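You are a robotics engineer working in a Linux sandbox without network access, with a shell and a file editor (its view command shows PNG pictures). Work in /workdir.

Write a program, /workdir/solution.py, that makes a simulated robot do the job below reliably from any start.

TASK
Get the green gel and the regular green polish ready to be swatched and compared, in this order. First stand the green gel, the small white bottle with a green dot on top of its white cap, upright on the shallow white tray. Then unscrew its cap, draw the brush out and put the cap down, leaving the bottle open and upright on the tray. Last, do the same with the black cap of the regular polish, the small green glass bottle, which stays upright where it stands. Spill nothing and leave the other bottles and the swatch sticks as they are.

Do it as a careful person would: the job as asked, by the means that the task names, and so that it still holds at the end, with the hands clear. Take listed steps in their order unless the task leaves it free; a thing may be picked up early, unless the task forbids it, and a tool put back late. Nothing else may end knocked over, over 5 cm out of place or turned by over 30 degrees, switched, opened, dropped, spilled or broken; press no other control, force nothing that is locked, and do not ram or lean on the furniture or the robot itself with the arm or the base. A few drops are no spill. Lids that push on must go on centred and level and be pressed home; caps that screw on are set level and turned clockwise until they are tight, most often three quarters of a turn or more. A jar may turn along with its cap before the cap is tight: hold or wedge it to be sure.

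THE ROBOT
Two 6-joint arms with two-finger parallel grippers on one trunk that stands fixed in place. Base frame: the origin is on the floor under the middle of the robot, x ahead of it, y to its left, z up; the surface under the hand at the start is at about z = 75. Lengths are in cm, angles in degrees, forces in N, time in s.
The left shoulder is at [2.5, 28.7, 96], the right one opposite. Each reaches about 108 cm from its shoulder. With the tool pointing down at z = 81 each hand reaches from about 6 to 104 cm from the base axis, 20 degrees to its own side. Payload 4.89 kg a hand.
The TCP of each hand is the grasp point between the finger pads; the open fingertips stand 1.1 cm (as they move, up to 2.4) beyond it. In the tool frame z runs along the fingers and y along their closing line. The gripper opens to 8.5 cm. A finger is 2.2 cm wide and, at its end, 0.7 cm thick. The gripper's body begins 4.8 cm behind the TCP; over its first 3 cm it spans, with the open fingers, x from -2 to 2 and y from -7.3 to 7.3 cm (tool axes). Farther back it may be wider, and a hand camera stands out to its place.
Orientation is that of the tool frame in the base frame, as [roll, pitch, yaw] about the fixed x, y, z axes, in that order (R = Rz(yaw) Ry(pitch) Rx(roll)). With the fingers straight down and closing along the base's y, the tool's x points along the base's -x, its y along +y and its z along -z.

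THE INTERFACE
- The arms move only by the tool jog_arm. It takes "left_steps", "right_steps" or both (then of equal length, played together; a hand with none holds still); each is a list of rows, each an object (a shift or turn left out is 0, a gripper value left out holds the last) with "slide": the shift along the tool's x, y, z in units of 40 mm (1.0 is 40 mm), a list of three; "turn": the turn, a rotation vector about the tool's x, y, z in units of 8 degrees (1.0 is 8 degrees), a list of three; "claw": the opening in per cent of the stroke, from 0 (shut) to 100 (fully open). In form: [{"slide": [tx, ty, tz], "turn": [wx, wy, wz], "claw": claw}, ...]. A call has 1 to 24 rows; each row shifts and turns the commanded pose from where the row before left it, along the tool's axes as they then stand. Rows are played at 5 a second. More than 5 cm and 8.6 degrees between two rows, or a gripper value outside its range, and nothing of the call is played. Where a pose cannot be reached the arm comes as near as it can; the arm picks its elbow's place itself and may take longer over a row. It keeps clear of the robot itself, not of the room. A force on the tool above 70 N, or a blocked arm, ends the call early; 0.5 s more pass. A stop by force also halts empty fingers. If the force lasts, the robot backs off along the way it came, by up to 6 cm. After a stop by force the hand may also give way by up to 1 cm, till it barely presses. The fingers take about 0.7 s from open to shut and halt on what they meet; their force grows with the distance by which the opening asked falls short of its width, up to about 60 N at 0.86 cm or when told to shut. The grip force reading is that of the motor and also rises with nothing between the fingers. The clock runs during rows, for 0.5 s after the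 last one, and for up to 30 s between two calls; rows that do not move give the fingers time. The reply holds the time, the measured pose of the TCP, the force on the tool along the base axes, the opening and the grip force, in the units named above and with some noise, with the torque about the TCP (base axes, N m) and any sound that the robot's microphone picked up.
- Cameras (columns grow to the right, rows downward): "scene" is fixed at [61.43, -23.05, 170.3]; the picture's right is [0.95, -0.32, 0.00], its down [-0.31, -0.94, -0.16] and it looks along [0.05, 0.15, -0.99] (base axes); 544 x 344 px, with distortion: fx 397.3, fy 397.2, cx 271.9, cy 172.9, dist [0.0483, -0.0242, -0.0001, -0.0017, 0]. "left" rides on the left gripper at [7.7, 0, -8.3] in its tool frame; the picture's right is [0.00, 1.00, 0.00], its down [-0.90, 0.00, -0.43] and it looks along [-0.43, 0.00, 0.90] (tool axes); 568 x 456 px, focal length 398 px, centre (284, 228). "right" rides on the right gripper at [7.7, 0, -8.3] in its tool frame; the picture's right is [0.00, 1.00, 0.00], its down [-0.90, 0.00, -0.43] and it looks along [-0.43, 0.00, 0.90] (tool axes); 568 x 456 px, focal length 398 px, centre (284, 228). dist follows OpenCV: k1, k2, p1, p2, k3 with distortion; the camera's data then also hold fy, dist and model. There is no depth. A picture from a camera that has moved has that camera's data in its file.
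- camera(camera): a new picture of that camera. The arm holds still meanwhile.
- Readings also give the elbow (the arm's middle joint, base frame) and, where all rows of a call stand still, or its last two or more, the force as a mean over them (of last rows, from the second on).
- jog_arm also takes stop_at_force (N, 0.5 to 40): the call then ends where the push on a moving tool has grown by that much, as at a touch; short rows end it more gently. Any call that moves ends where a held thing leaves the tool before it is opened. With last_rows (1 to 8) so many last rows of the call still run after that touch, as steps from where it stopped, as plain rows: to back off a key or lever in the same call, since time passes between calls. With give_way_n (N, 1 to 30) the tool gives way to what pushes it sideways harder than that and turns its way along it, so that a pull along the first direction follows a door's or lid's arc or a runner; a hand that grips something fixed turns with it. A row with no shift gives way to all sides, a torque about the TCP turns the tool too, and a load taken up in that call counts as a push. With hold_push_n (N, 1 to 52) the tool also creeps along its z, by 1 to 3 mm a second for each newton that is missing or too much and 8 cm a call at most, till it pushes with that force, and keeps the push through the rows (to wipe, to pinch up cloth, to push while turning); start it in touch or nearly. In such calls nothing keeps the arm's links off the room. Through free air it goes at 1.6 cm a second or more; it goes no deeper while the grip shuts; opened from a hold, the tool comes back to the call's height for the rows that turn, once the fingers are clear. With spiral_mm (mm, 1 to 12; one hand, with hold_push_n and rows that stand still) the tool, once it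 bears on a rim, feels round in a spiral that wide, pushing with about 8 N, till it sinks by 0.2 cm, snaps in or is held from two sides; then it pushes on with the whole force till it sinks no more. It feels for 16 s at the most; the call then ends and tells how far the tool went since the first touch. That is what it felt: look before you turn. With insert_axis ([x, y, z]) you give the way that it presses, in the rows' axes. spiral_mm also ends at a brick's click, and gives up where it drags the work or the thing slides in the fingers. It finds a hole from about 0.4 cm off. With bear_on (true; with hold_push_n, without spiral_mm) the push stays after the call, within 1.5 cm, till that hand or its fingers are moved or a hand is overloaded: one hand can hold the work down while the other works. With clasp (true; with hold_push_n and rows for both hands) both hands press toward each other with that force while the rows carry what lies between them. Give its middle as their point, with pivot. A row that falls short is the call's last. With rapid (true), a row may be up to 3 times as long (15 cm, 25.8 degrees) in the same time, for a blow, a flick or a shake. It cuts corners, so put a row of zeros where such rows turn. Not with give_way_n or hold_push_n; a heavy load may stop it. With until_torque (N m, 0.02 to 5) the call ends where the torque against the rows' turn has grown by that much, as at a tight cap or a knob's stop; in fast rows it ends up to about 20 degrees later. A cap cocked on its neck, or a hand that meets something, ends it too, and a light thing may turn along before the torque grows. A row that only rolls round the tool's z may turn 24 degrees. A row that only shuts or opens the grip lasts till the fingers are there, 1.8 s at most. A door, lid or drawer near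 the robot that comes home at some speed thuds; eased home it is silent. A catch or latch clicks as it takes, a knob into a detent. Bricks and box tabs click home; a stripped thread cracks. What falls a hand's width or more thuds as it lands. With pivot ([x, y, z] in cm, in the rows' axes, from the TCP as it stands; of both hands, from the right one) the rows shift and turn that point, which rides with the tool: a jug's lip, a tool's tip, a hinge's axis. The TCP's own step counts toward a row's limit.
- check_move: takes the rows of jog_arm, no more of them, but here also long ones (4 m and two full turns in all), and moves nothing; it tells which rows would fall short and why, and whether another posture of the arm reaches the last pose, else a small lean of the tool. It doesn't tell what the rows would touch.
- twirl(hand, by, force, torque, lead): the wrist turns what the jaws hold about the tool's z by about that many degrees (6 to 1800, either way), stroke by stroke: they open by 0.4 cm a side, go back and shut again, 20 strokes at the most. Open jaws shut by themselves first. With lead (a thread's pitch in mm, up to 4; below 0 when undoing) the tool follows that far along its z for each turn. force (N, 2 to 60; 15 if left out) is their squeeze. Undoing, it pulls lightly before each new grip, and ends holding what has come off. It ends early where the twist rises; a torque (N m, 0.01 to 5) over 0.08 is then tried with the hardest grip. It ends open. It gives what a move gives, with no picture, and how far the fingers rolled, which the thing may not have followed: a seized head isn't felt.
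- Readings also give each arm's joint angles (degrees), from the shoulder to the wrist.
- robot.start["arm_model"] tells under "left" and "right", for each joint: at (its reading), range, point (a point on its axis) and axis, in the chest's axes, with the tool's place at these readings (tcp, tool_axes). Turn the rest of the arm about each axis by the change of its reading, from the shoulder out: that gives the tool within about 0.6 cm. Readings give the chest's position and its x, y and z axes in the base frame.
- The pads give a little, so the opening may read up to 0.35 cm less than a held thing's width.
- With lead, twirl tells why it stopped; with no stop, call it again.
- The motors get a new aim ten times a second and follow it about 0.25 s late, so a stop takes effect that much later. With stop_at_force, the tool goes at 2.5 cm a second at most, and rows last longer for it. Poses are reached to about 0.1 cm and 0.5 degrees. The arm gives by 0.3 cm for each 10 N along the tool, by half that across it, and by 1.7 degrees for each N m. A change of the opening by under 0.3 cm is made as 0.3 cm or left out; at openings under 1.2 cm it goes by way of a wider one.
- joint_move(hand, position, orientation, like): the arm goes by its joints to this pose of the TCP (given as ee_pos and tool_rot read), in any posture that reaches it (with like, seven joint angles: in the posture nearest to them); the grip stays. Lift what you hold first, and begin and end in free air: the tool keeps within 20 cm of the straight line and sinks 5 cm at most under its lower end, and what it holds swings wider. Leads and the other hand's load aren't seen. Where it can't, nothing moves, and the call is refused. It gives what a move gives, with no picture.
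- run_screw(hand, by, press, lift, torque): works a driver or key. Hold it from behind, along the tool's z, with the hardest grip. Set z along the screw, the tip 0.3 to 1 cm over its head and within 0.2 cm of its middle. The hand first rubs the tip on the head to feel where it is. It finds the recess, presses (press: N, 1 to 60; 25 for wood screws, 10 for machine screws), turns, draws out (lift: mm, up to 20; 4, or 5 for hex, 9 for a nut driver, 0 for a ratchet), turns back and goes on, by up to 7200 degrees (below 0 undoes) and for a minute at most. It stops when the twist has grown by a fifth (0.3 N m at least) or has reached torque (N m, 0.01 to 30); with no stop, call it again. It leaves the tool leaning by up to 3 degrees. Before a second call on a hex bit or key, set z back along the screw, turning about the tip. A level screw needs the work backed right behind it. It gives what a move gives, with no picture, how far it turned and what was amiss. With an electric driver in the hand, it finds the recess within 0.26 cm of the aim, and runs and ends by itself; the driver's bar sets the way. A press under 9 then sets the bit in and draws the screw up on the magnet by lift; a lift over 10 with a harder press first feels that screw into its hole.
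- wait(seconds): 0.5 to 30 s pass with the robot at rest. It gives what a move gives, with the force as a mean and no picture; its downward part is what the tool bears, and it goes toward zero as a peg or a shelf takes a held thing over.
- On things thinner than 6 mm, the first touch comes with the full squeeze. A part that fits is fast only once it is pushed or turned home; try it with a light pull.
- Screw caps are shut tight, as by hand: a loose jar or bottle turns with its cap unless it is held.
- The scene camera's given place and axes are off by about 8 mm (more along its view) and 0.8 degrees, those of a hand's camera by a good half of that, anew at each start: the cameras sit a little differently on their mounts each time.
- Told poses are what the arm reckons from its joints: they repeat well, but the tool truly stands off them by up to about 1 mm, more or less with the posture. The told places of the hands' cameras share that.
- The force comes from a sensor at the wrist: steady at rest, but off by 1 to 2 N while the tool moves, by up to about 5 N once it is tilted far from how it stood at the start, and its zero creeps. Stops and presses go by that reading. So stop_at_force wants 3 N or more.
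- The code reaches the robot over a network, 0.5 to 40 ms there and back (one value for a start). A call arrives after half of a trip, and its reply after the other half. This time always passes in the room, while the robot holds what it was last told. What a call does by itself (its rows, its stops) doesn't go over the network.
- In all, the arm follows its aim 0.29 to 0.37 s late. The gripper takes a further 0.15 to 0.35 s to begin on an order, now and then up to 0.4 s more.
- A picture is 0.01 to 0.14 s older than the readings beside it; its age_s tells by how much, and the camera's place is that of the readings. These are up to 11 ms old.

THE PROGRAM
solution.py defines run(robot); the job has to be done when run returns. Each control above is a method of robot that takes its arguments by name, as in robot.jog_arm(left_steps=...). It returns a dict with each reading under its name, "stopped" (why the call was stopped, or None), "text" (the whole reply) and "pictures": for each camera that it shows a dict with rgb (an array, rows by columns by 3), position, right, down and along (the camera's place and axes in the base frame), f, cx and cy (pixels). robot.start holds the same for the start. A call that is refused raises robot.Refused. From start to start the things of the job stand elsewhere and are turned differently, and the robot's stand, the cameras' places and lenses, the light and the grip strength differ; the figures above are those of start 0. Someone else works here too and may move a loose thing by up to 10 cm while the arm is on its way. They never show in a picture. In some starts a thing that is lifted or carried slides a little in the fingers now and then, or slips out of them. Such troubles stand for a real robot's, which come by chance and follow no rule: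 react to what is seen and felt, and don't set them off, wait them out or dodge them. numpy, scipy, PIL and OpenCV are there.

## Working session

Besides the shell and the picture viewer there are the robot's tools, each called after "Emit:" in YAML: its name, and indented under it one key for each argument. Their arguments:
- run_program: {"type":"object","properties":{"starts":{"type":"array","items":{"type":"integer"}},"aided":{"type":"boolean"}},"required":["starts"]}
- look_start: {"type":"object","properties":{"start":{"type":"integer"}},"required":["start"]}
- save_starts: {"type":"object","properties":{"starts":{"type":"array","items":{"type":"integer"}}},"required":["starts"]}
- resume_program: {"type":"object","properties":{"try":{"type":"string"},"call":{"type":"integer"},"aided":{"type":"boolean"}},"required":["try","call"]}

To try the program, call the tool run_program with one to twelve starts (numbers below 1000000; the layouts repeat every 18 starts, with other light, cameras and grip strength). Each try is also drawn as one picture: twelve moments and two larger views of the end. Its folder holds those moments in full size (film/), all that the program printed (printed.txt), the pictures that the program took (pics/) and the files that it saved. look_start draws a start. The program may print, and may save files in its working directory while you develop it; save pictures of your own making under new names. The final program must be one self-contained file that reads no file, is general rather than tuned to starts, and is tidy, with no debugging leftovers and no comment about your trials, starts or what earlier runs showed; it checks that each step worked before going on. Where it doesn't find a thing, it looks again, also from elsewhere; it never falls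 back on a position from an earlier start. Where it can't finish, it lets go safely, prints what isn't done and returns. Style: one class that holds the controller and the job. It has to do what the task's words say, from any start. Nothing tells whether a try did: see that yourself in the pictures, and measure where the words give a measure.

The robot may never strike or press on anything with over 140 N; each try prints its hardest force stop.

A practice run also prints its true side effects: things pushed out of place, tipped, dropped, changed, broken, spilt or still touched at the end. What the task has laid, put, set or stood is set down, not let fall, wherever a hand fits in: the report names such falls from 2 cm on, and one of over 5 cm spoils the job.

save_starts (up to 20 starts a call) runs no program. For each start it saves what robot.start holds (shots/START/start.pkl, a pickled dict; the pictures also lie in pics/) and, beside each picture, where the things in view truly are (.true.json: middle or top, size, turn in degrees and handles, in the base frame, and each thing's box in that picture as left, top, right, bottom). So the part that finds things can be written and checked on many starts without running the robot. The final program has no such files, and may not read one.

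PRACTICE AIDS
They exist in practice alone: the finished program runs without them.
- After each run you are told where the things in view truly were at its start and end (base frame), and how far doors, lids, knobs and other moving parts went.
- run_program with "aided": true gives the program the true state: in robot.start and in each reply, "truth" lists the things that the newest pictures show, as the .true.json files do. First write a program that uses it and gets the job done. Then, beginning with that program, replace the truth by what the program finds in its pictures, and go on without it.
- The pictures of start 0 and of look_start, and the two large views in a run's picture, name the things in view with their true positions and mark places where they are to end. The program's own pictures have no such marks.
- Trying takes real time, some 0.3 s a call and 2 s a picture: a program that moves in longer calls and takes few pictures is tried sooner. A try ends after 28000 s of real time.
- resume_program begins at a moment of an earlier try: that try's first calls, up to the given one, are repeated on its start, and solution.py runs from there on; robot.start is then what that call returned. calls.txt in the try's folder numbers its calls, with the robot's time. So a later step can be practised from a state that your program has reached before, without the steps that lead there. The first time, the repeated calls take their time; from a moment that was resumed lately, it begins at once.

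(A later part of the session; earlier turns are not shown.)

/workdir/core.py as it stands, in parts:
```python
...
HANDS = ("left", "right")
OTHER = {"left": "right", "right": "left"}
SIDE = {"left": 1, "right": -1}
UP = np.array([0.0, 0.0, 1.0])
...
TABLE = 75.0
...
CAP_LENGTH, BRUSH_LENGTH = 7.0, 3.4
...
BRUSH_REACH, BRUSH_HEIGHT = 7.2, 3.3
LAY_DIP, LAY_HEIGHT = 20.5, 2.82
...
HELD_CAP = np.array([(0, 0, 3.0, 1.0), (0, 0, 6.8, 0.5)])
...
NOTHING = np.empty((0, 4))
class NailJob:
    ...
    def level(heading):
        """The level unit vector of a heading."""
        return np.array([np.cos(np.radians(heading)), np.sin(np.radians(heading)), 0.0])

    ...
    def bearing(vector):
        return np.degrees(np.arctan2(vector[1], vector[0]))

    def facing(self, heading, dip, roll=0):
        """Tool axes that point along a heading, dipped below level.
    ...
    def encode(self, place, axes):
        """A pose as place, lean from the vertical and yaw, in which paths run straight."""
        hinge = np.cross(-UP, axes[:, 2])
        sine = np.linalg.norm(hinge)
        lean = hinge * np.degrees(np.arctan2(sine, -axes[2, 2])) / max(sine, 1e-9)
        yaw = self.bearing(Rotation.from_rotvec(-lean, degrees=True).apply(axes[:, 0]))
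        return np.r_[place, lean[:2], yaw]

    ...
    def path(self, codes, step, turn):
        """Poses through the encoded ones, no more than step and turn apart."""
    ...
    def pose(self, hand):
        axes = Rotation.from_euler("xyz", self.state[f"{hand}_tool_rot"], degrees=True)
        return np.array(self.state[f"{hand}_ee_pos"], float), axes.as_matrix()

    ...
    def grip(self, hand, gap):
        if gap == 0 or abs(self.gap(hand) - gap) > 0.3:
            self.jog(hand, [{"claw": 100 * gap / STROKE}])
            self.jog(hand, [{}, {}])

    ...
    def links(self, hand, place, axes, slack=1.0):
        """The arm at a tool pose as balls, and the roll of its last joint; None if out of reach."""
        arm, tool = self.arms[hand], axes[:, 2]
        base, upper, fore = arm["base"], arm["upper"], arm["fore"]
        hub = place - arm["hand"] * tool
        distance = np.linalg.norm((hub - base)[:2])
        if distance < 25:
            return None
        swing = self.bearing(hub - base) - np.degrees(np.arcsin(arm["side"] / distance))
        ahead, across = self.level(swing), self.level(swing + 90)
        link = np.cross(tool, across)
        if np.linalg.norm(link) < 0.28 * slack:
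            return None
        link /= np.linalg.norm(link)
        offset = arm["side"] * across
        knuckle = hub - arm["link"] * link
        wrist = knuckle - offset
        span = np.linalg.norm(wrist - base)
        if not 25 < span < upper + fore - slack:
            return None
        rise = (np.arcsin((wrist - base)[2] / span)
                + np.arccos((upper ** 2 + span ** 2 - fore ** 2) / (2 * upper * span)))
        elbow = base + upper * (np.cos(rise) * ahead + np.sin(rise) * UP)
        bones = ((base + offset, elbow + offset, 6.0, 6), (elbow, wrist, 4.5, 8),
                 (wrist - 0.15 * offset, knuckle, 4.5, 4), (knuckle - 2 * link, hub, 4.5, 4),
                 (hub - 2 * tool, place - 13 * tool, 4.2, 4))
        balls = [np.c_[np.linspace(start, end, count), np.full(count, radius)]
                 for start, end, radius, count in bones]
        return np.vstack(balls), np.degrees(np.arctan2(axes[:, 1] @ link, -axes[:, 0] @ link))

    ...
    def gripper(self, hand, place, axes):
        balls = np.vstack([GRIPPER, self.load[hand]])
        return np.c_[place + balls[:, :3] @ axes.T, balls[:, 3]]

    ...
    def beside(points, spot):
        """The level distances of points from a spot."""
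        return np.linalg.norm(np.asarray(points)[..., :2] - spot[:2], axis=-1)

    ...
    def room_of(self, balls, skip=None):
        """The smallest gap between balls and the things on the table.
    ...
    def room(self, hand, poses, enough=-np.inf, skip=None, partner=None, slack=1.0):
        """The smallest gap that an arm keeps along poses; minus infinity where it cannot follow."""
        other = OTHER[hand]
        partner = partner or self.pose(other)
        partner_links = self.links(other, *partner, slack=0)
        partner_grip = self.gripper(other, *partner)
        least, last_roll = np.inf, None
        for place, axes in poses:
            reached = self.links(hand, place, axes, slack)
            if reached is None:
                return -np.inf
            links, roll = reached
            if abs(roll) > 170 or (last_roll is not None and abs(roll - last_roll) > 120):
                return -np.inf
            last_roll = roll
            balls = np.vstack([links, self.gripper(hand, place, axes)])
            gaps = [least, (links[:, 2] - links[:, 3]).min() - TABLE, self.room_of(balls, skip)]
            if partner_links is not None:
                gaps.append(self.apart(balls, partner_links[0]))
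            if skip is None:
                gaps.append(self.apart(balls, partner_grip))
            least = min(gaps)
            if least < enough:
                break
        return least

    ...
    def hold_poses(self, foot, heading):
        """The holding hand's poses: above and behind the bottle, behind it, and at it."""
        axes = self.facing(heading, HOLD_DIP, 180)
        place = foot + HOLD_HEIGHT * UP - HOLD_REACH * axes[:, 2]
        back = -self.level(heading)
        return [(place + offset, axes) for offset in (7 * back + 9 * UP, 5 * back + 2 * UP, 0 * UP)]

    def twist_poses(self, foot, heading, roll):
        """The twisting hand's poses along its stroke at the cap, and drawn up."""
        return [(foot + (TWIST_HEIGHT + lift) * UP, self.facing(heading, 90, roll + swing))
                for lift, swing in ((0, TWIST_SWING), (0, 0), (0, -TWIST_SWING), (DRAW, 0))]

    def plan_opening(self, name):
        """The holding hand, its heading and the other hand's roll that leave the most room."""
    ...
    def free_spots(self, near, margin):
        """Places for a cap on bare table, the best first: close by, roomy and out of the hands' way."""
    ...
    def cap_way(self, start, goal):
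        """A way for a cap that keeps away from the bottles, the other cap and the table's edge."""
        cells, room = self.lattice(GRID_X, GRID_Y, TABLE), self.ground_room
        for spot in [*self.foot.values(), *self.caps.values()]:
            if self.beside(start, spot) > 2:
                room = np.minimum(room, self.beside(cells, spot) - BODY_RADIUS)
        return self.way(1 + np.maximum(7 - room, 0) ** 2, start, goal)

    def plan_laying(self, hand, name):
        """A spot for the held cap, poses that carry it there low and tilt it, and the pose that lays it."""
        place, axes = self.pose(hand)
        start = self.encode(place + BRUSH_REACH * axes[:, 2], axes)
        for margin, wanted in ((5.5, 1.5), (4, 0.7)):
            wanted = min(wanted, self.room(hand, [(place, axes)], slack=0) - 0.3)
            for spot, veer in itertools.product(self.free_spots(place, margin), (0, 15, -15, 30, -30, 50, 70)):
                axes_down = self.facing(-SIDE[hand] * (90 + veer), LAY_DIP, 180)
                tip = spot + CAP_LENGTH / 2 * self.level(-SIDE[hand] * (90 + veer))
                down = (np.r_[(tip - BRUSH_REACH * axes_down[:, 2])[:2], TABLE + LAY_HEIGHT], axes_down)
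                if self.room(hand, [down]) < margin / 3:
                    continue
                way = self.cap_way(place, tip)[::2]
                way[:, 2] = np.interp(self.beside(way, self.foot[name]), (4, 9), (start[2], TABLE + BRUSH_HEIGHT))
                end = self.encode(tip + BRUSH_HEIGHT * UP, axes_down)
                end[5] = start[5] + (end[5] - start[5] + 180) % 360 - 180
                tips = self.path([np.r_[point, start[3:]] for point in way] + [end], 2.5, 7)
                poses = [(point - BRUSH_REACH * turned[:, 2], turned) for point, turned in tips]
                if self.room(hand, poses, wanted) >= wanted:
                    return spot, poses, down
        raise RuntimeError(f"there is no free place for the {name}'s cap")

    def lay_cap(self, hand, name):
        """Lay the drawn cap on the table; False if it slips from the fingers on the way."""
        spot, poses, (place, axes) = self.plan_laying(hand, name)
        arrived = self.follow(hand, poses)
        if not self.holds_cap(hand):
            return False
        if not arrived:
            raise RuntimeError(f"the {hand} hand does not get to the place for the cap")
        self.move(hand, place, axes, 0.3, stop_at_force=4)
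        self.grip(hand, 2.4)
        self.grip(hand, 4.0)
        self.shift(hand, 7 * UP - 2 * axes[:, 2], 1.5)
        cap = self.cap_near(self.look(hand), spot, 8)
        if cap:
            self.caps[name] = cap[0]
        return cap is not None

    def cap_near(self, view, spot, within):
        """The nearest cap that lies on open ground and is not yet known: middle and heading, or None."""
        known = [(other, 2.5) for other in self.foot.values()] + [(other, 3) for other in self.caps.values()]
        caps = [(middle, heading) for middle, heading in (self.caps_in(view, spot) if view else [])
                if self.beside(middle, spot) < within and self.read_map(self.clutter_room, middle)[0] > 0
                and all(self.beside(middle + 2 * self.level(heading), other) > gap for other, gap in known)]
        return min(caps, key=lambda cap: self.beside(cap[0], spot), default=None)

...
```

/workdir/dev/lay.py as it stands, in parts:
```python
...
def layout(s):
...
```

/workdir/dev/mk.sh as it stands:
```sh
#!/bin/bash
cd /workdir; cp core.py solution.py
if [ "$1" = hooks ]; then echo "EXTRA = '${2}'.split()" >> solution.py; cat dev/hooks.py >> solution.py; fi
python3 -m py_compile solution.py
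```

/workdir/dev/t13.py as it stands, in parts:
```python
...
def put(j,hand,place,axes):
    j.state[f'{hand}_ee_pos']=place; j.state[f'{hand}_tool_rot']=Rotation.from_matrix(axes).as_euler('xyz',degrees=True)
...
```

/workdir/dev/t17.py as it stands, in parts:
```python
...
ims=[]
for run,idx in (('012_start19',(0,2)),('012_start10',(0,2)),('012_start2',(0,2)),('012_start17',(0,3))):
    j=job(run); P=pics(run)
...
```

```bash
cd /workdir && python3 - <<'E'
s=open('core.py').read()
def rep(a,b,n=1):
    global s
    assert s.count(a)==n,(a,s.count(a))
    s=s.replace(a,b)
rep('(knuckle - 2 * link, hub, 4.5, 4)','(knuckle - 3.5 * link, hub, 4.5, 5)')
rep('''            if abs(roll) > 170 or (last_roll is not None and abs(roll - last_roll) > 120):
                return -np.inf
            last_roll = roll
            balls = np.vstack([links, self.gripper(hand, place, axes)])
            gaps = [least, (links[:, 2] - links[:, 3]).min() - TABLE, self.room_of(balls, skip)]
''','''            over_table = (links[:, 2] - links[:, 3]).min() - TABLE
            if over_table < 1 or abs(roll) > 170 or (last_roll is not None and abs(roll - last_roll) > 120):
                return -np.inf
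            last_roll = roll
            balls = np.vstack([links, self.gripper(hand, place, axes)])
            gaps = [least, over_table, self.room_of(balls, skip)]
''')
a=s.index('    def plan_laying('); b=s.index('    def lay_cap(')
s=s[:a]+'''    def cap_paths(self, hand, name, tip, tilted):
        """Lists of poses that carry the drawn brush's tip over a place and tilt it there, the lowest first."""
        place, axes = self.pose(hand)
        start = self.encode(place + BRUSH_REACH * axes[:, 2], axes)
        end = self.encode(tip + BRUSH_HEIGHT * UP, tilted)
        end[5] = start[5] + (end[5] - start[5] + 180) % 360 - 180
        way = self.cap_way(place, tip)[::2]
        for height in BRUSH_HEIGHT + np.array([0, 2.5, 5, 9]):
            way[:, 2] = np.interp(self.beside(way, self.foot[name]), (4, 9), (start[2], TABLE + height))
            tips = self.path([np.r_[point, start[3:]] for point in way] + [end], 2.5, 7)
            yield [(point - BRUSH_REACH * turned[:, 2], turned) for point, turned in tips]

    def plan_laying(self, hand, name):
        """A spot for the held cap, the poses that bring it there, and the pose that lays it."""
        here = self.pose(hand)
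        for margin, wanted in ((5.5, 1.5), (4, 0.7)):
            wanted = min(wanted, self.room(hand, [here], slack=0) - 0.3)
            for spot, veer in itertools.product(self.free_spots(here[0], margin), (0, 15, -15, 30, -30, 50, 70)):
                heading = -SIDE[hand] * (90 + veer)
                tip, tilted = spot + CAP_LENGTH / 2 * self.level(heading), self.facing(heading, LAY_DIP, 180)
                down = (np.r_[(tip - BRUSH_REACH * tilted[:, 2])[:2], TABLE + LAY_HEIGHT], tilted)
                if self.room(hand, [down]) < margin / 3:
                    continue
                for poses in self.cap_paths(hand, name, tip, tilted):
                    if self.room(hand, poses, wanted) >= wanted:
                        return spot, poses, down
        raise RuntimeError(f"there is no free place for the {name}'s cap")

'''+s[b:]
open('core.py','w').write(s)
E
cd dev && cat > t20.py <<'E'
from lay import *
import time
def plan(j,name,holder,heading,roll):
    hand=OTHER[holder]; j.load[hand]=HELD_CAP; j.opened.add(name)
    put(j,holder,*j.hold_poses(j.foot[name],heading)[-1]); put(j,hand,*j.twist_poses(j.foot[name],heading,roll)[-1])
    t=time.time(); spot,poses,down=j.plan_laying(hand,name); j.load[hand]=NOTHING
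    tips=np.array([p+BRUSH_REACH*a[:,2] for p,a in poses]); j.caps[name]=spot+[0,0,.9]
    r=j.links(hand,*down)[0]
    for h in HANDS: put(j,h,np.array([52,64*SIDE[h],108.]),j.facing(0,100))
    return f"{name} {holder[0]}{heading} -> {spot[:2]} hd {j.bearing(down[1][:,2]):.0f} len {np.linalg.norm(np.diff(tips,axis=0),axis=1).sum():.0f} h {np.median(tips[5:,2])-75:.1f} tab {(r[:,2]-r[:,3]).min()-75:.1f} {time.time()-t:.0f}s"
for run,name,holder,heading in (('012_start10','gel','right',80),('012_start19','polish','left',-70)):
    j=job(run); j.state={}; print(plan(j,name,holder,heading,0))
for s in range(18):
    j=layout(s); print(s,' | '.join(plan(j,name,*j.plan_opening(name)) for name in ('gel','polish')))
E
python3 t20.py
```

```text
gel r80 -> [52. 29.] hd -90 len 43 h 8.3 tab 3.2 0s
polish l-70 -> [ 66. -37.] hd 90 len 58 h 8.3 tab 3.2 1s
0 gel r80 -> [60. -5.] hd -90 len 15 h 3.3 tab 2.1 0s | polish l-80 -> [ 70. -39.] hd 90 len 41 h 3.3 tab 3.2 1s
1 gel r90 -> [62. 29.] hd -90 len 28 h 3.3 tab 3.2 0s | polish l-80 -> [ 62. -21.] hd 90 len 36 h 3.3 tab 3.2 1s
2 gel r70 -> [54. 19.] hd -90 len 42 h 3.3 tab 3.2 1s | polish l-90 -> [50.  3.] hd 90 len 11 h 3.3 tab 2.5 0s
3 gel l-90 -> [ 64. -23.] hd 90 len 13 h 3.3 tab 3.2 0s | polish l-70 -> [ 72. -27.] hd 75 len 38 h 3.3 tab 3.2 1s
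4 gel r80 -> [60. -1.] hd -90 len 11 h 3.3 tab 3.2 0s | polish l-70 -> [ 70. -31.] hd 90 len 42 h 3.3 tab 3.2 1s
5 gel r70 -> [ 50. -21.] hd -120 len 10 h 3.3 tab 3.2 0s | polish l-80 -> [54.  1.] hd 90 len 9 h 3.3 tab 3.2 0s
6 gel r80 -> [54. -3.] hd -90 len 21 h 3.3 tab 2.8 1s | polish l-80 -> [ 66. -43.] hd 90 len 49 h 3.3 tab 3.2 1s
7 gel r80 -> [54. -3.] hd -90 len 16 h 3.3 tab 2.8 0s | polish l-80 -> [ 66. -37.] hd 90 len 43 h 3.3 tab 3.2 1s
8 gel r80 -> [60. 25.] hd -90 len 34 h 3.3 tab 3.2 0s | polish l-90 -> [ 58. -29.] hd 90 len 41 h 3.3 tab 3.2 1s
9 gel r80 -> [56.  1.] hd -90 len 12 h 3.3 tab 3.2 0s | polish l-70 -> [ 66. -31.] hd 90 len 42 h 3.3 tab 3.2 1s
10 gel r90 -> [54. 29.] hd -90 len 24 h 3.3 tab 3.2 0s | polish r90 -> [64. 31.] hd -90 len 13 h 3.3 tab 3.2 0s
11 gel r90 -> [54. 25.] hd -90 len 26 h 3.3 tab 3.2 0s | polish r90 -> [64. 27.] hd -90 len 13 h 3.3 tab 3.2 0s
12 gel r80 -> [54. -9.] hd -105 len 19 h 3.3 tab 3.2 1s | polish l-80 -> [ 68. -51.] hd 60 len 53 h 3.3 tab 3.2 2s
13 gel r80 -> [54. -3.] hd -90 len 22 h 3.3 tab 2.8 1s | polish l-80 -> [ 66. -43.] hd 90 len 49 h 3.3 tab 3.2 1s
14 gel r80 -> [62. 19.] hd -90 len 27 h 3.3 tab 3.2 0s | polish l-80 -> [ 64. -31.] hd 90 len 35 h 3.3 tab 3.2 1s
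15 gel r80 -> [58. -5.] hd -90 len 20 h 3.3 tab 2.0 0s | polish l-70 -> [ 58. -47.] hd 60 len 61 h 3.3 tab 3.2 2s
16 gel r80 -> [56.  1.] hd -90 len 15 h 3.3 tab 3.2 0s | polish l-70 -> [ 66. -35.] hd 90 len 46 h 3.3 tab 3.2 1s
17 gel r80 -> [62. -5.] hd -90 len 15 h 3.3 tab 2.2 0s | polish l-80 -> [ 72. -47.] hd 60 len 54 h 3.3 tab 3.2 1s
```

```bash
cd /workdir && cat > dev/brief.sh <<'E'
#!/bin/bash
# usage: brief.sh RUNPREFIX  -> unusual lines of each run
cd /workdir/runs
for d in ${1}_*; do echo "== $d: $(tail -1 $d/printed.txt | cut -c1-150)"
grep -v ' pic \|TRUE\|grip(\|pull_force\|fit_sightings\|changed by as much\|gel_in_place' $d/log.txt | grep '!!\|False\|plan_opening\|find_cap\|fetch_cap\|cap_near.*None\|set_down' | cut -c1-140 | sed 's/\[[0-9]*s\].*//' | tr '\n' ';' ; echo; done
E
chmod +x dev/brief.sh; dev/mk.sh hooks
```

```text
(no output)
```

Emit:
run_program:
  starts: [10,19,21,22,24,26,27,32,33,34]
  aided: true

```text
start 10: the program ran to its end; ended at 455 s after 274 calls; force stops 0; side effects: none; picture: runs/013_start10/film.png
truly, at the start (base frame, cm): green gel bottle middle [88.1, -4.6, 77.7], turned -117.0 degrees; white swatch tray middle [53.6, 0.9, 75.6], turned -10.0 degrees; green polish bottle middle [61.0, 15.0, 77.6], turned -90.0 degrees; brush cap middle [61.0, 15.0, 79.2], turned -90.0 degrees; yellow swatch stick middle [79.5, 22.6, 75.3], turned 179.0 degrees; ninety-nine second button middle [87.5, 35.9, 84.3], slid to -0.0 (shut 0.0, open 0.2); lint-free wipe middle [75.6, -26.6, 75.0], its own corners [[72.2, -23.7, 75.0], [72.8, -29.9, 75.0], [79.0, -29.5, 75.0], [78.4, -23.3, 75.0]], 100% lying open; sixty second button middle [87.5, 39.5, 84.3], slid to -0.0 (shut 0.0, open 0.2); purple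 swatch stick middle [77.6, -18.5, 75.3], turned -178.0 degrees; lint-free wipe middle [73.9, -34.1, 75.0], its own corners [[71.1, -30.6, 75.0], [70.5, -36.8, 75.1], [76.7, -37.6, 75.0], [77.3, -31.4, 75.1]], 100% lying open; orange swatch stick middle [78.2, -15.3, 75.3], turned 178.0 degrees; thirty second button middle [87.5, 43.1, 84.3], slid to -0.0 (shut 0.0, open 0.2); pink swatch stick middle [77.8, -12.2, 75.3], turned -179.0 degrees; cleanser dispenser lid middle [88.2, -27.5, 85.0], turned to 0.0 degrees (shut 0.0, open 125.0); brush cap middle [77.8, 2.6, 76.0], turned -47.0 degrees; drill switch middle [73.5, -45.9, 77.3], slid to 0.0 (shut 0.0, open 0.7)
truly, at the end (base frame, cm): green gel bottle middle [54.4, 0.9, 78.0], turned -118.0 degrees; white swatch tray middle [53.7, 0.8, 75.6], turned -10.0 degrees; green polish bottle middle [61.1, 15.0, 77.6], turned -89.0 degrees; practice tip stick middle [71.3, 65.3, 75.2], turned -90.0 degrees; emery board middle [71.5, -65.5, 75.2], turned -89.0 degrees; dusting brush middle [78.0, -65.0, 78.7], turned -90.0 degrees; drill bit middle [73.5, -55.5, 76.0], turned to -0.0 degrees (shut 0.0, open 360.0); practice tip stick middle [74.4, 65.2, 75.2], turned -92.0 degrees; practice tip stick middle [77.5, 64.0, 75.2], turned -89.0 degrees; drill switch middle [73.5, -45.9, 77.3], slid to 0.0 (shut 0.0, open 0.7); nail drill middle [73.5, -47.0, 76.0], turned -90.0 degrees; dryer fan middle [87.6, 62.5, 83.2], turned to -0.0 degrees (shut 0.0, open 360.0); buffing block middle [79.5, -51.0, 76.2], turned -86.0 degrees; cleanser refill bottle middle [86.0, -71.2, 82.4], turned -105.0 degrees
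truly, parts that move: ninety-nine second button slides from 0 (shut) to 2 (open) mm: -0 at the start, -0 to -0 on the way, -0 at the end; sixty second button slides from 0 (shut) to 2 (open) mm: -0 at the start, -0 to -0 on the way, -0 at the end; thirty second button slides from 0 (shut) to 2 (open) mm: -0 at the start, -0 to -0 on the way, -0 at the end; cleanser dispenser lid turns from 0 (shut) to 125 (open) degrees: 0 at the start, 0 to 0 on the way, 0 at the end; drill switch slides from 0 (shut) to 7 (open) mm: 0 at the start, 0 to 0 on the way, 0 at the end; dryer fan turns from 0 (shut) to 360 (open) degrees: -0 at the start, -0 to -0 on the way, -0 at the end; remover dispenser lid turns from 0 (shut) to 125 (open) degrees: 0 at the start, 0 to 0 on the way, 0 at the end; drill bit turns from 0 (shut) to 360 (open) degrees: -0 at the start, -0 to -0 on the way, -0 at the end
Both bottles stand open, the gel on the tray.

start 19: the program ran to its end; ended at 492 s after 282 calls; force stops 0; side effects: none; picture: runs/013_start19/film.png
truly, at the start (base frame, cm): green gel bottle middle [98.1, -4.6, 77.7], turned -117.0 degrees; white swatch tray middle [67.5, -1.2, 75.6], turned 46.0 degrees; green polish bottle middle [71.0, 15.0, 77.6], turned -90.0 degrees; brush cap middle [71.0, 15.0, 79.2], turned -90.0 degrees; ninety-nine second button middle [97.5, 35.9, 84.3], slid to -0.0 (shut 0.0, open 0.2); sixty second button middle [97.5, 39.5, 84.3], slid to -0.0 (shut 0.0, open 0.2); thirty second button middle [97.5, 43.1, 84.3], slid to -0.0 (shut 0.0, open 0.2); yellow swatch stick middle [89.5, 22.6, 75.3], turned 179.0 degrees; curing lamp tray middle [100.7, 39.5, 76.2], slid to 0.0 (shut 0.0, open 12.5); practice tip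 stick middle [81.3, 65.3, 75.2], turned -90.0 degrees; gel curing lamp middle [103.0, 39.5, 79.6], turned -90.0 degrees; practice tip stick middle [84.4, 65.2, 75.2], turned -92.0 degrees; practice tip stick middle [87.5, 64.0, 75.2], turned -89.0 degrees; lint-free wipe middle [85.6, -26.6, 75.0], its own corners [[82.2, -23.7, 75.0], [82.8, -29.9, 75.0], [89.0, -29.5, 75.0], [88.4, -23.3, 75.0]], 100% lying open; purple swatch stick middle [87.6, -18.5, 75.3], turned -178.0 degrees; dryer fan middle [97.6, 62.5, 83.2], turned to -0.0 degrees (shut 0.0, open 360.0)
truly, at the end (base frame, cm): green gel bottle middle [67.8, -1.1, 78.0], turned -118.0 degrees; white swatch tray middle [67.5, -1.2, 75.6], turned 46.0 degrees; green polish bottle middle [71.0, 15.0, 77.6], turned -89.0 degrees; practice tip stick middle [81.3, 65.3, 75.2], turned -90.0 degrees; emery board middle [81.5, -65.5, 75.2], turned -89.0 degrees
truly, parts that move: ninety-nine second button slides from 0 (shut) to 2 (open) mm: -0 at the start, -0 to -0 on the way, -0 at the end; sixty second button slides from 0 (shut) to 2 (open) mm: -0 at the start, -0 to -0 on the way, -0 at the end; thirty second button slides from 0 (shut) to 2 (open) mm: -0 at the start, -0 to -0 on the way, -0 at the end; curing lamp tray slides from 0 (shut) to 125 (open) mm: 0 at the start, 0 to 0 on the way, 0 at the end; dryer fan turns from 0 (shut) to 360 (open) degrees: -0 at the start, -0 to -0 on the way, -0 at the end; drill switch slides from 0 (shut) to 7 (open) mm: 0 at the start, 0 to 0 on the way, 0 at the end; drill bit turns from 0 (shut) to 360 (open) degrees: -0 at the start, -0 to -0 on the way, -0 at the end; cleanser dispenser lid turns from 0 (shut) to 125 (open) degrees: 0 at the start, 0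 to 0 on the way, 0 at the end
Both bottles stand open, the gel on the tray.

start 21: the program ran to its end; ended at 530 s after 300 calls; force stops 0; side effects: none; picture: runs/013_start21/film.png
truly, at the start (base frame, cm): green gel bottle middle [98.1, -4.6, 77.7], turned -117.0 degrees; white swatch tray middle [62.4, -6.3, 75.6], turned 14.0 degrees; green polish bottle middle [71.0, 15.0, 77.6], turned -90.0 degrees; brush cap middle [71.0, 15.0, 79.2], turned -90.0 degrees
truly, at the end (base frame, cm): green gel bottle middle [62.4, -5.9, 78.0], turned -120.0 degrees; white swatch tray middle [62.4, -6.3, 75.6], turned 14.0 degrees; green polish bottle middle [71.0, 15.0, 77.6], turned -90.0 degrees; emery board middle [81.5, -65.5, 75.2], turned -89.0 degrees
truly, parts that move: drill switch slides from 0 (shut) to 7 (open) mm: 0 at the start, 0 to 0 on the way, 0 at the end; drill bit turns from 0 (shut) to 360 (open) degrees: -0 at the start, -0 to -0 on the way, -0 at the end; cleanser dispenser lid turns from 0 (shut) to 125 (open) degrees: 0 at the start, 0 to 0 on the way, 0 at the end; remover dispenser lid turns from 0 (shut) to 125 (open) degrees: 0 at the start, 0 to 0 on the way, 0 at the end
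Both bottles stand open, the gel on the tray.

start 22: the program ran to its end; ended at 471 s after 279 calls; force stops 0; side effects: none; picture: runs/013_start22/film.png
truly, at the start (base frame, cm): green gel bottle middle [98.1, -4.6, 77.7], turned -117.0 degrees; white swatch tray middle [62.5, -15.4, 75.6], turned -172.0 degrees; green polish bottle middle [71.0, 15.0, 77.6], turned -90.0 degrees; brush cap middle [71.0, 15.0, 79.2], turned -90.0 degrees; drill switch middle [83.5, -45.9, 77.3], slid to 0.0 (shut 0.0, open 0.7); lint-free wipe middle [83.9, -34.1, 75.0], its own corners [[81.1, -30.6, 75.0], [80.5, -36.8, 75.1], [86.7, -37.6, 75.0], [87.3, -31.5, 75.1]], 100% lying open; nail drill middle [83.5, -47.0, 76.0], turned -90.0 degrees; lint-free wipe middle [85.6, -26.6, 75.0], its own corners [[82.2, -23.7, 75.0], [82.8, -29.9, 75.0], [89.0, -29.5, 75.0], [88.4, -23.3, 75.0]], 100% lying open; remover dispenser lid middle [99.2, -37.5, 85.0], turned to 0.0 degrees (shut 0.0, open 125.0); cleanser dispenser lid middle [98.2, -27.5, 85.0], turned to 0.0 degrees (shut 0.0, open 125.0); glass brush dish middle [90.5, -41.5, 76.8], turned -90.0 degrees; drill bit middle [83.5, -55.5, 76.0], turned to -0.0 degrees (shut 0.0, open 360.0); buffing block middle [89.5, -51.0, 76.2], turned -86.0 degrees; purple swatch stick middle [87.6, -18.5, 75.3], turned -178.0 degrees; remover dispenser middle [99.5, -37.5, 80.0], turned -90.0 degrees; cleanser dispenser middle [98.5, -27.5, 80.0], turned -90.0 degrees
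truly, at the end (base frame, cm): green gel bottle middle [62.9, -14.6, 78.0], turned -117.0 degrees; white swatch tray middle [62.5, -15.4, 75.6], turned -172.0 degrees; green polish bottle middle [71.1, 15.0, 77.6], turned -89.0 degrees; emery board middle [81.5, -65.5, 75.2], turned -89.0 degrees; practice tip stick middle [81.3, 65.3, 75.2], turned -90.0 degrees
truly, parts that move: drill switch slides from 0 (shut) to 7 (open) mm: 0 at the start, 0 to 0 on the way, 0 at the end; remover dispenser lid turns from 0 (shut) to 125 (open) degrees: 0 at the start, 0 to 0 on the way, 0 at the end; cleanser dispenser lid turns from 0 (shut) to 125 (open) degrees: 0 at the start, 0 to 0 on the way, 0 at the end; drill bit turns from 0 (shut) to 360 (open) degrees: -0 at the start, -0 to -0 on the way, -0 at the end; ninety-nine second button slides from 0 (shut) to 2 (open) mm: -0 at the start, -0 to -0 on the way, -0 at the end; sixty second button slides from 0 (shut) to 2 (open) mm: -0 at the start, -0 to -0 on the way, -0 at the end; thirty second button slides from 0 (shut) to 2 (open) mm: -0 at the start, -0 to -0 on the way, -0 at the end; curing lamp tray slides from 0 (shut) to 125 (open) mm: 0 at the start, 0 to 0 on the way, 0 at the end
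Both bottles stand open, the gel on the tray.

start 24: the program ran to its end; ended at 467 s after 279 calls; force stops 0; side effects: none; picture: runs/013_start24/film.png
truly, at the start (base frame, cm): green gel bottle middle [93.1, -9.6, 77.7], turned -117.0 degrees; white swatch tray middle [59.2, -26.2, 75.6], turned -179.0 degrees; green polish bottle middle [66.0, 10.0, 77.6], turned -90.0 degrees; drill switch middle [78.5, -50.9, 77.3], slid to 0.0 (shut 0.0, open 0.7); brush cap middle [66.0, 10.0, 79.2], turned -90.0 degrees; lint-free wipe middle [78.9, -39.1, 75.0], its own corners [[76.1, -35.6, 75.0], [75.5, -41.8, 75.1], [81.7, -42.6, 75.0], [82.3, -36.4, 75.1]], 100% lying open; nail drill middle [78.5, -52.0, 76.0], turned -90.0 degrees; remover dispenser lid middle [94.2, -42.5, 85.0], turned to 0.0 degrees (shut 0.0, open 125.0); glass brush dish middle [85.5, -46.5, 76.8], turned -90.0 degrees; cleanser dispenser lid middle [93.2, -32.5, 85.0], turned to 0.0 degrees (shut 0.0, open 125.0); lint-free wipe middle [80.6, -31.6, 75.0], its own corners [[77.2, -28.7, 75.0], [77.8, -34.9, 75.0], [84.0, -34.5, 75.0], [83.4, -28.3, 75.0]], 100% lying open; buffing block middle [84.5, -56.0, 76.2], turned -86.0 degrees; drill bit middle [78.5, -60.5, 76.0], turned to -0.0 degrees (shut 0.0, open 360.0); remover dispenser middle [94.5, -42.5, 80.0], turned -90.0 degrees; cleanser dispenser middle [93.5, -32.5, 80.0], turned -90.0 degrees; purple swatch stick middle [82.6, -23.5, 75.3], turned -178.0 degrees
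truly, at the end (base frame, cm): green gel bottle middle [59.2, -26.5, 78.0], turned -117.0 degrees; white swatch tray middle [59.2, -26.2, 75.6], turned -179.0 degrees; green polish bottle middle [66.1, 10.0, 77.6], turned -88.0 degrees; brush cap middle [65.4, -42.8, 75.9], turned -1.0 degrees; practice tip stick middle [76.3, 60.3, 75.2], turned -90.0 degrees; emery board middle [76.5, -70.5, 75.2], turned -89.0 degrees; drill bit middle [78.5, -60.5, 76.0], turned to -0.0 degrees (shut 0.0, open 360.0); dusting brush middle [83.0, -70.0, 78.7], turned -90.0 degrees; practice tip stick middle [79.4, 60.2, 75.2], turned -92.0 degrees; nail drill middle [78.5, -52.0, 76.0], turned -90.0 degrees; lid middle [91.0, -76.2, 89.3], turned -105.0 degrees
truly, parts that move: drill switch slides from 0 (shut) to 7 (open) mm: 0 at the start, 0 to 0 on the way, 0 at the end; remover dispenser lid turns from 0 (shut) to 125 (open) degrees: 0 at the start, 0 to 0 on the way, 0 at the end; cleanser dispenser lid turns from 0 (shut) to 125 (open) degrees: 0 at the start, 0 to 0 on the way, 0 at the end; drill bit turns from 0 (shut) to 360 (open) degrees: -0 at the start, -0 to -0 on the way, -0 at the end; ninety-nine second button slides from 0 (shut) to 2 (open) mm: -0 at the start, -0 to -0 on the way, -0 at the end; sixty second button slides from 0 (shut) to 2 (open) mm: -0 at the start, -0 to -0 on the way, -0 at the end; thirty second button slides from 0 (shut) to 2 (open) mm: -0 at the start, -0 to -0 on the way, -0 at the end; dryer fan turns from 0 (shut) to 360 (open) degrees: -0 at the start, -0 to -0 on the way, -0 at the end
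Both bottles stand open, the gel on the tray.

start 26: the program ran to its end; ended at 547 s after 326 calls; force stops 0; side effects: none; picture: runs/013_start26/film.png
truly, at the start (base frame, cm): green gel bottle middle [93.1, -9.6, 77.7], turned -117.0 degrees; white swatch tray middle [62.2, -11.4, 75.6], turned 146.0 degrees; green polish bottle middle [66.0, 10.0, 77.6], turned -90.0 degrees; brush cap middle [66.0, 10.0, 79.2], turned -90.0 degrees; yellow swatch stick middle [84.5, 17.6, 75.3], turned 179.0 degrees; ninety-nine second button middle [92.5, 30.9, 84.3], slid to -0.0 (shut 0.0, open 0.2); sixty second button middle [92.5, 34.5, 84.3], slid to -0.0 (shut 0.0, open 0.2); thirty second button middle [92.5, 38.1, 84.3], slid to -0.0 (shut 0.0, open 0.2); lint-free wipe middle [80.6, -31.6, 75.0], its own corners [[77.2, -28.7, 75.0], [77.8, -34.9, 75.0], [84.0, -34.5, 75.0], [83.4, -28.3, 75.0]], 100% lying open; purple swatch stick middle [82.6, -23.5, 75.3], turned -178.0 degrees; lint-free wipe middle [78.9, -39.1, 75.0], its own corners [[76.1, -35.6, 75.0], [75.5, -41.8, 75.1], [81.7, -42.6, 75.0], [82.3, -36.4, 75.1]], 100% lying open; orange swatch stick middle [83.2, -20.3, 75.3], turned 178.0 degrees; pink swatch stick middle [82.8, -17.2, 75.3], turned -179.0 degrees; brush cap middle [82.8, -2.4, 76.0], turned -47.0 degrees; blue swatch stick middle [88.6, 4.2, 75.3], turned -119.0 degrees; cleanser dispenser lid middle [93.2, -32.5, 85.0], turned to 0.0 degrees (shut 0.0, open 125.0)
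truly, at the end (base frame, cm): green gel bottle middle [61.4, -11.5, 78.0], turned -122.0 degrees; white swatch tray middle [62.2, -11.4, 75.6], turned 146.0 degrees; green polish bottle middle [65.9, 10.0, 77.6], turned -90.0 degrees; practice tip stick middle [76.3, 60.3, 75.2], turned -90.0 degrees; emery board middle [76.5, -70.5, 75.2], turned -89.0 degrees; drill bit middle [78.5, -60.5, 76.0], turned to -0.0 degrees (shut 0.0, open 360.0); dusting brush middle [83.0, -70.0, 78.7], turned -90.0 degrees; practice tip stick middle [79.4, 60.2, 75.2], turned -92.0 degrees; nail drill middle [78.5, -52.0, 76.0], turned -90.0 degrees
truly, parts that move: ninety-nine second button slides from 0 (shut) to 2 (open) mm: -0 at the start, -0 to -0 on the way, -0 at the end; sixty second button slides from 0 (shut) to 2 (open) mm: -0 at the start, -0 to -0 on the way, -0 at the end; thirty second button slides from 0 (shut) to 2 (open) mm: -0 at the start, -0 to -0 on the way, -0 at the end; cleanser dispenser lid turns from 0 (shut) to 125 (open) degrees: 0 at the start, 0 to 0 on the way, 0 at the end; curing lamp tray slides from 0 (shut) to 125 (open) mm: 0 at the start, 0 to 0 on the way, 0 at the end; dryer fan turns from 0 (shut) to 360 (open) degrees: -0 at the start, -0 to -0 on the way, -0 at the end; remover dispenser lid turns from 0 (shut) to 125 (open) degrees: 0 at the start, 0 to 0 on the way, 0 at the end; drill switch slides from 0 (shut) to 7 (open) mm: 0 at the start, 0 to 0 on the way, 0 at the end
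Both bottles stand open, the gel on the tray.

start 27: the program ran to its end; ended at 484 s after 289 calls; force stops 0; side effects: none; picture: runs/013_start27/film.png
truly, at the start (base frame, cm): green gel bottle middle [93.1, -4.6, 77.7], turned -117.0 degrees; white swatch tray middle [54.7, -14.7, 75.6], turned 0.0 degrees; green polish bottle middle [66.0, 15.0, 77.6], turned -90.0 degrees; brush cap middle [66.0, 15.0, 79.2], turned -90.0 degrees; lint-free wipe middle [80.6, -26.6, 75.0], its own corners [[77.2, -23.7, 75.0], [77.8, -29.9, 75.0], [84.0, -29.5, 75.0], [83.4, -23.3, 75.0]], 100% lying open; lint-free wipe middle [78.9, -34.1, 75.0], its own corners [[76.1, -30.6, 75.0], [75.5, -36.8, 75.1], [81.7, -37.6, 75.0], [82.3, -31.4, 75.1]], 100% lying open; purple swatch stick middle [82.6, -18.5, 75.3], turned -178.0 degrees; orange swatch stick middle [83.2, -15.3, 75.3], turned 178.0 degrees; pink swatch stick middle [82.8, -12.2, 75.3], turned -179.0 degrees
truly, at the end (base frame, cm): green gel bottle middle [55.0, -13.9, 78.0], turned -117.0 degrees; white swatch tray middle [54.7, -14.7, 75.6], turned 0.0 degrees; green polish bottle middle [65.9, 14.9, 77.6], turned -91.0 degrees; emery board middle [76.5, -65.5, 75.2], turned -89.0 degrees; practice tip stick middle [76.3, 65.3, 75.2], turned -90.0 degrees; drill bit middle [78.5, -55.5, 76.0], turned to -0.0 degrees (shut 0.0, open 360.0); dusting brush middle [83.0, -65.0, 78.7], turned -90.0 degrees; practice tip stick middle [79.4, 65.2, 75.2], turned -92.0 degrees; lid middle [91.0, -71.2, 89.3], turned -105.0 degrees; practice tip stick middle [82.5, 64.0, 75.2], turned -89.0 degrees
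truly, parts that move: drill bit turns from 0 (shut) to 360 (open) degrees: -0 at the start, -0 to -0 on the way, -0 at the end; thirty second button slides from 0 (shut) to 2 (open) mm: -0 at the start, -0 to -0 on the way, -0 at the end; sixty second button slides from 0 (shut) to 2 (open) mm: -0 at the start, -0 to -0 on the way, -0 at the end; ninety-nine second button slides from 0 (shut) to 2 (open) mm: -0 at the start, -0 to -0 on the way, -0 at the end; dryer fan turns from 0 (shut) to 360 (open) degrees: -0 at the start, -0 to -0 on the way, -0 at the end; cleanser dispenser lid turns from 0 (shut) to 125 (open) degrees: 0 at the start, 0 to 0 on the way, 0 at the end; drill switch slides from 0 (shut) to 7 (open) mm: 0 at the start, 0 to 0 on the way, 0 at the end; remover dispenser lid turns from 0 (shut) to 125 (open) degrees: 0 at the start, 0 to 0 on the way, 0 at the end
Both bottles stand open, the gel on the tray.

start 32: the program ran to its end; ended at 461 s after 279 calls; force stops 0; side effects: none; picture: runs/013_start32/film.png
truly, at the start (base frame, cm): green gel bottle middle [98.1, -14.6, 77.7], turned -117.0 degrees; white swatch tray middle [64.5, -11.2, 75.6], turned 143.0 degrees; green polish bottle middle [71.0, 5.0, 77.6], turned -90.0 degrees; brush cap middle [71.0, 5.0, 79.2], turned -90.0 degrees; purple swatch stick middle [87.6, -28.5, 75.3], turned -178.0 degrees; pink swatch stick middle [87.8, -22.2, 75.3], turned -179.0 degrees; orange swatch stick middle [88.2, -25.3, 75.3], turned 178.0 degrees; lint-free wipe middle [85.6, -36.6, 75.0], its own corners [[82.2, -33.7, 75.0], [82.8, -39.9, 75.0], [89.0, -39.5, 75.0], [88.4, -33.3, 75.0]], 100% lying open; yellow swatch stick middle [89.5, 12.6, 75.3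], turned 179.0 degrees; lint-free wipe middle [83.9, -44.1, 75.0], its own corners [[81.1, -40.6, 75.0], [80.5, -46.8, 75.1], [86.7, -47.6, 75.0], [87.3, -41.5, 75.1]], 100% lying open; brush cap middle [87.8, -7.4, 76.0], turned -47.0 degrees; green swatch stick middle [88.1, -11.3, 75.3], turned -177.0 degrees
truly, at the end (base frame, cm): green gel bottle middle [64.5, -10.9, 78.0], turned -118.0 degrees; white swatch tray middle [64.5, -11.2, 75.6], turned 143.0 degrees; green polish bottle middle [71.1, 5.1, 77.6], turned -90.0 degrees; drill switch middle [83.5, -55.9, 77.3], slid to 0.0 (shut 0.0, open 0.7); drill bit middle [83.5, -65.5, 76.0], turned to -0.0 degrees (shut 0.0, open 360.0)
truly, parts that move: drill switch slides from 0 (shut) to 7 (open) mm: 0 at the start, 0 to 0 on the way, 0 at the end; cleanser dispenser lid turns from 0 (shut) to 125 (open) degrees: 0 at the start, 0 to 0 on the way, 0 at the end; ninety-nine second button slides from 0 (shut) to 2 (open) mm: -0 at the start, -0 to -0 on the way, -0 at the end; sixty second button slides from 0 (shut) to 2 (open) mm: -0 at the start, -0 to -0 on the way, -0 at the end; thirty second button slides from 0 (shut) to 2 (open) mm: -0 at the start, -0 to -0 on the way, -0 at the end; curing lamp tray slides from 0 (shut) to 125 (open) mm: 0 at the start, 0 to 0 on the way, 0 at the end; drill bit turns from 0 (shut) to 360 (open) degrees: -0 at the start, -0 to -0 on the way, -0 at the end
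Both bottles stand open, the gel on the tray.

start 33: the program ran to its end; ended at 490 s after 290 calls; force stops 0; side effects: none; picture: runs/013_start33/film.png
truly, at the start (base frame, cm): green gel bottle middle [93.1, -4.6, 77.7], turned -117.0 degrees; white swatch tray middle [59.5, -29.7, 75.6], turned -97.0 degrees; green polish bottle middle [66.0, 15.0, 77.6], turned -90.0 degrees; brush cap middle [66.0, 15.0, 79.2], turned -90.0 degrees; yellow swatch stick middle [84.5, 22.6, 75.3], turned 179.0 degrees; ninety-nine second button middle [92.5, 35.9, 84.3], slid to -0.0 (shut 0.0, open 0.2); sixty second button middle [92.5, 39.5, 84.3], slid to -0.0 (shut 0.0, open 0.2); thirty second button middle [92.5, 43.1, 84.3], slid to -0.0 (shut 0.0, open 0.2); lint-free wipe middle [78.9, -34.1, 75.0], its own corners [[76.1, -30.6, 75.0], [75.5, -36.8, 75.1], [81.7, -37.6, 75.0], [82.3, -31.4, 75.1]], 100% lying open; lint-free wipe middle [80.6, -26.6, 75.0], its own corners [[77.2, -23.7, 75.0], [77.8, -29.9, 75.0], [84.0, -29.5, 75.0], [83.4, -23.3, 75.0]], 100% lying open
truly, at the end (base frame, cm): green gel bottle middle [59.0, -28.4, 78.0], turned -117.0 degrees; white swatch tray middle [59.5, -29.7, 75.6], turned -97.0 degrees; green polish bottle middle [66.0, 14.9, 77.6], turned -90.0 degrees; emery board middle [76.5, -65.5, 75.2], turned -89.0 degrees; drill bit middle [78.5, -55.5, 76.0], turned to -0.0 degrees (shut 0.0, open 360.0); dusting brush middle [83.0, -65.0, 78.7], turned -90.0 degrees; lid middle [91.0, -71.2, 89.3], turned -105.0 degrees
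truly, parts that move: ninety-nine second button slides from 0 (shut) to 2 (open) mm: -0 at the start, -0 to -0 on the way, -0 at the end; sixty second button slides from 0 (shut) to 2 (open) mm: -0 at the start, -0 to -0 on the way, -0 at the end; thirty second button slides from 0 (shut) to 2 (open) mm: -0 at the start, -0 to -0 on the way, -0 at the end; drill bit turns from 0 (shut) to 360 (open) degrees: -0 at the start, -0 to -0 on the way, -0 at the end; dryer fan turns from 0 (shut) to 360 (open) degrees: -0 at the start, -0 to -0 on the way, -0 at the end; cleanser dispenser lid turns from 0 (shut) to 125 (open) degrees: 0 at the start, 0 to 0 on the way, 0 at the end; drill switch slides from 0 (shut) to 7 (open) mm: 0 at the start, 0 to 0 on the way, 0 at the end; remover dispenser lid turns from 0 (shut) to 125 (open) degrees: 0 at the start, 0 to 0 on the way, 0 at the end
Both bottles stand open, the gel on the tray.

start 34: the program ran to its end; ended at 488 s after 282 calls; force stops 0; side effects: none; picture: runs/013_start34/film.png
truly, at the start (base frame, cm): green gel bottle middle [93.1, -4.6, 77.7], turned -117.0 degrees; white swatch tray middle [59.8, -17.6, 75.6], turned -57.0 degrees; green polish bottle middle [66.0, 15.0, 77.6], turned -90.0 degrees; brush cap middle [66.0, 15.0, 79.2], turned -90.0 degrees; ninety-nine second button middle [92.5, 35.9, 84.3], slid to -0.0 (shut 0.0, open 0.2); yellow swatch stick middle [84.5, 22.6, 75.3], turned 179.0 degrees; sixty second button middle [92.5, 39.5, 84.3], slid to -0.0 (shut 0.0, open 0.2); thirty second button middle [92.5, 43.1, 84.3], slid to -0.0 (shut 0.0, open 0.2); lint-free wipe middle [80.6, -26.6, 75.0], its own corners [[77.2, -23.7, 75.0], [77.8, -29.9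, 75.0], [84.0, -29.5, 75.0], [83.4, -23.3, 75.0]], 100% lying open; lint-free wipe middle [78.9, -34.1, 75.0], its own corners [[76.1, -30.6, 75.0], [75.5, -36.8, 75.1], [81.7, -37.6, 75.0], [82.3, -31.4, 75.1]], 100% lying open; purple swatch stick middle [82.6, -18.5, 75.3], turned -178.0 degrees; blue swatch stick middle [88.6, 9.2, 75.3], turned -119.0 degrees; gel curing lamp middle [98.0, 39.5, 79.6], turned -90.0 degrees; curing lamp tray middle [95.7, 39.5, 76.2], slid to 0.0 (shut 0.0, open 12.5); brush cap middle [82.8, 2.6, 76.0], turned -47.0 degrees; orange swatch stick middle [83.2, -15.3, 75.3], turned 178.0 degrees
truly, at the end (base frame, cm): green gel bottle middle [60.0, -17.5, 78.0], turned -117.0 degrees; white swatch tray middle [59.8, -17.6, 75.6], turned -57.0 degrees; green polish bottle middle [65.9, 15.0, 77.6], turned -89.0 degrees; practice tip stick middle [76.3, 65.3, 75.2], turned -90.0 degrees; emery board middle [76.5, -65.5, 75.2], turned -89.0 degrees; drill bit middle [78.5, -55.5, 76.0], turned to -0.0 degrees (shut 0.0, open 360.0); dusting brush middle [83.0, -65.0, 78.7], turned -90.0 degrees; brush cap middle [65.5, -36.8, 75.9], turned 3.0 degrees; nail drill middle [78.5, -47.0, 76.0], turned -90.0 degrees
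truly, parts that move: ninety-nine second button slides from 0 (shut) to 2 (open) mm: -0 at the start, -0 to -0 on the way, -0 at the end; sixty second button slides from 0 (shut) to 2 (open) mm: -0 at the start, -0 to -0 on the way, -0 at the end; thirty second button slides from 0 (shut) to 2 (open) mm: -0 at the start, -0 to -0 on the way, -0 at the end; curing lamp tray slides from 0 (shut) to 125 (open) mm: 0 at the start, 0 to 0 on the way, 0 at the end; drill bit turns from 0 (shut) to 360 (open) degrees: -0 at the start, -0 to -0 on the way, -0 at the end; cleanser dispenser lid turns from 0 (shut) to 125 (open) degrees: 0 at the start, 0 to 0 on the way, 0 at the end; drill switch slides from 0 (shut) to 7 (open) mm: 0 at the start, 0 to 0 on the way, 0 at the end; remover dispenser lid turns from 0 (shut) to 125 (open) degrees: 0 at the start, 0 to 0 on the way, 0 at the end
Both bottles stand open, the gel on the tray.
```

```bash
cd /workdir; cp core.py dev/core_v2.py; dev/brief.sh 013
```

```text
== 013_start10: Both bottles stand open, the gel on the tray.
#67 t=87.1 set_down(right,[-0.19, -0.13, 6.97]) -> None ;#85 t=122.9 plan_opening(gel) -> (right,90,0) ;#189 t=305.1 plan_opening(polish) -> (left,-80,0) ;
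== 013_start19: Both bottles stand open, the gel on the tray.
#69 t=96.0 set_down(right,[-0.46, -0.16, 6.88]) -> None ;#87 t=132.9 plan_opening(gel) -> (right,90,0) ;#197 t=333.5 plan_opening(polish) -> (left,-80,0) ;
== 013_start21: Both bottles stand open, the gel on the tray.
#71 t=97.4 set_down(right,[-0.43, -0.12, 7.08]) -> None ;#89 t=133.8 plan_opening(gel) -> (left,-90,0) ;#192 t=325.8 plan_opening(polish) -> (left,-70,0) ;   #266 !! jog_arm t=464.0 stopped in row 17 (right hand): the held thing left the tool; the commanded pose is now the measured one ['stoppe;#267 t=465.3 lay_cap(right,polish) -> False ;#281 t=494.1 find_cap([62.17, -29.59, 78.18]) -> ([58.41, -25.23, 75.97],100.53) ;#300 t=529.8 fetch_cap([58.41, -25.23, 75.97],100.53) -> [61.7, -31.65, 75.97] ;
== 013_start22: Both bottles stand open, the gel on the tray.
#73 t=96.7 set_down(right,[-0.38, -0.15, 7.1]) -> None ;#91 t=131.3 plan_opening(gel) -> (right,80,0) ;#194 t=314.5 plan_opening(polish) -> (left,-80,0) ;
== 013_start24: Both bottles stand open, the gel on the tray.
#71 t=91.1 set_down(right,[-0.16, -0.04, 6.97]) -> None ;#89 t=124.9 plan_opening(gel) -> (right,80,0) ;#194 t=310.0 plan_opening(polish) -> (left,-80,0) ;
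== 013_start26: Both bottles stand open, the gel on the tray.
#45 t=67.8 set_down(right,[-0.22, -0.02, 8.98]) -> None ;#113 t=162.4 set_down(right,[-0.21, -0.0, 7.1]) -> None ;#131 t=197.6 plan_opening(gel) -> (right,90,0) ;#241 t=393.0 plan_opening(polish) -> (left,-90,0) ;
== 013_start27: Both bottles stand open, the gel on the tray.
#71 t=91.6 set_down(right,[-0.32, -0.08, 6.78]) -> None ;#89 t=126.1 plan_opening(gel) -> (right,80,0) ;#198 t=318.6 plan_opening(polish) -> (left,-70,0) ;
== 013_start32: Both bottles stand open, the gel on the tray.
#67 t=85.8 set_down(right,[-0.34, 0.03, 7.0]) -> None ;#85 t=120.2 plan_opening(gel) -> (right,80,0) ;#195 t=313.2 plan_opening(polish) -> (right,90,0) ;
== 013_start33: Both bottles stand open, the gel on the tray.
#75 t=97.4 set_down(right,[-0.36, -0.12, 6.95]) -> None ;#93 t=131.5 plan_opening(gel) -> (right,80,0) ;#198 t=321.2 plan_opening(polish) -> (left,-70,0) ;   #265 !! jog_arm t=444.0 stopped in row 20 (right hand): the held thing left the tool; the commanded pose is now the measured one ['stoppe;#266 t=445.3 lay_cap(right,polish) -> False ;#280 t=472.9 find_cap([67.56, -21.04, 78.13]) -> ([68.98, -18.58, 76.22],31.49) ;#290 t=490.4 fetch_cap([68.98, -18.58, 76.22],31.49) -> [69.1, -18.57, 75.97] ;
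== 013_start34: Both bottles stand open, the gel on the tray.
#69 t=93.0 set_down(right,[-0.29, -0.12, 6.9]) -> None ;#87 t=128.2 plan_opening(gel) -> (right,80,0) ;#197 t=326.8 plan_opening(polish) -> (left,-80,0) ;
```

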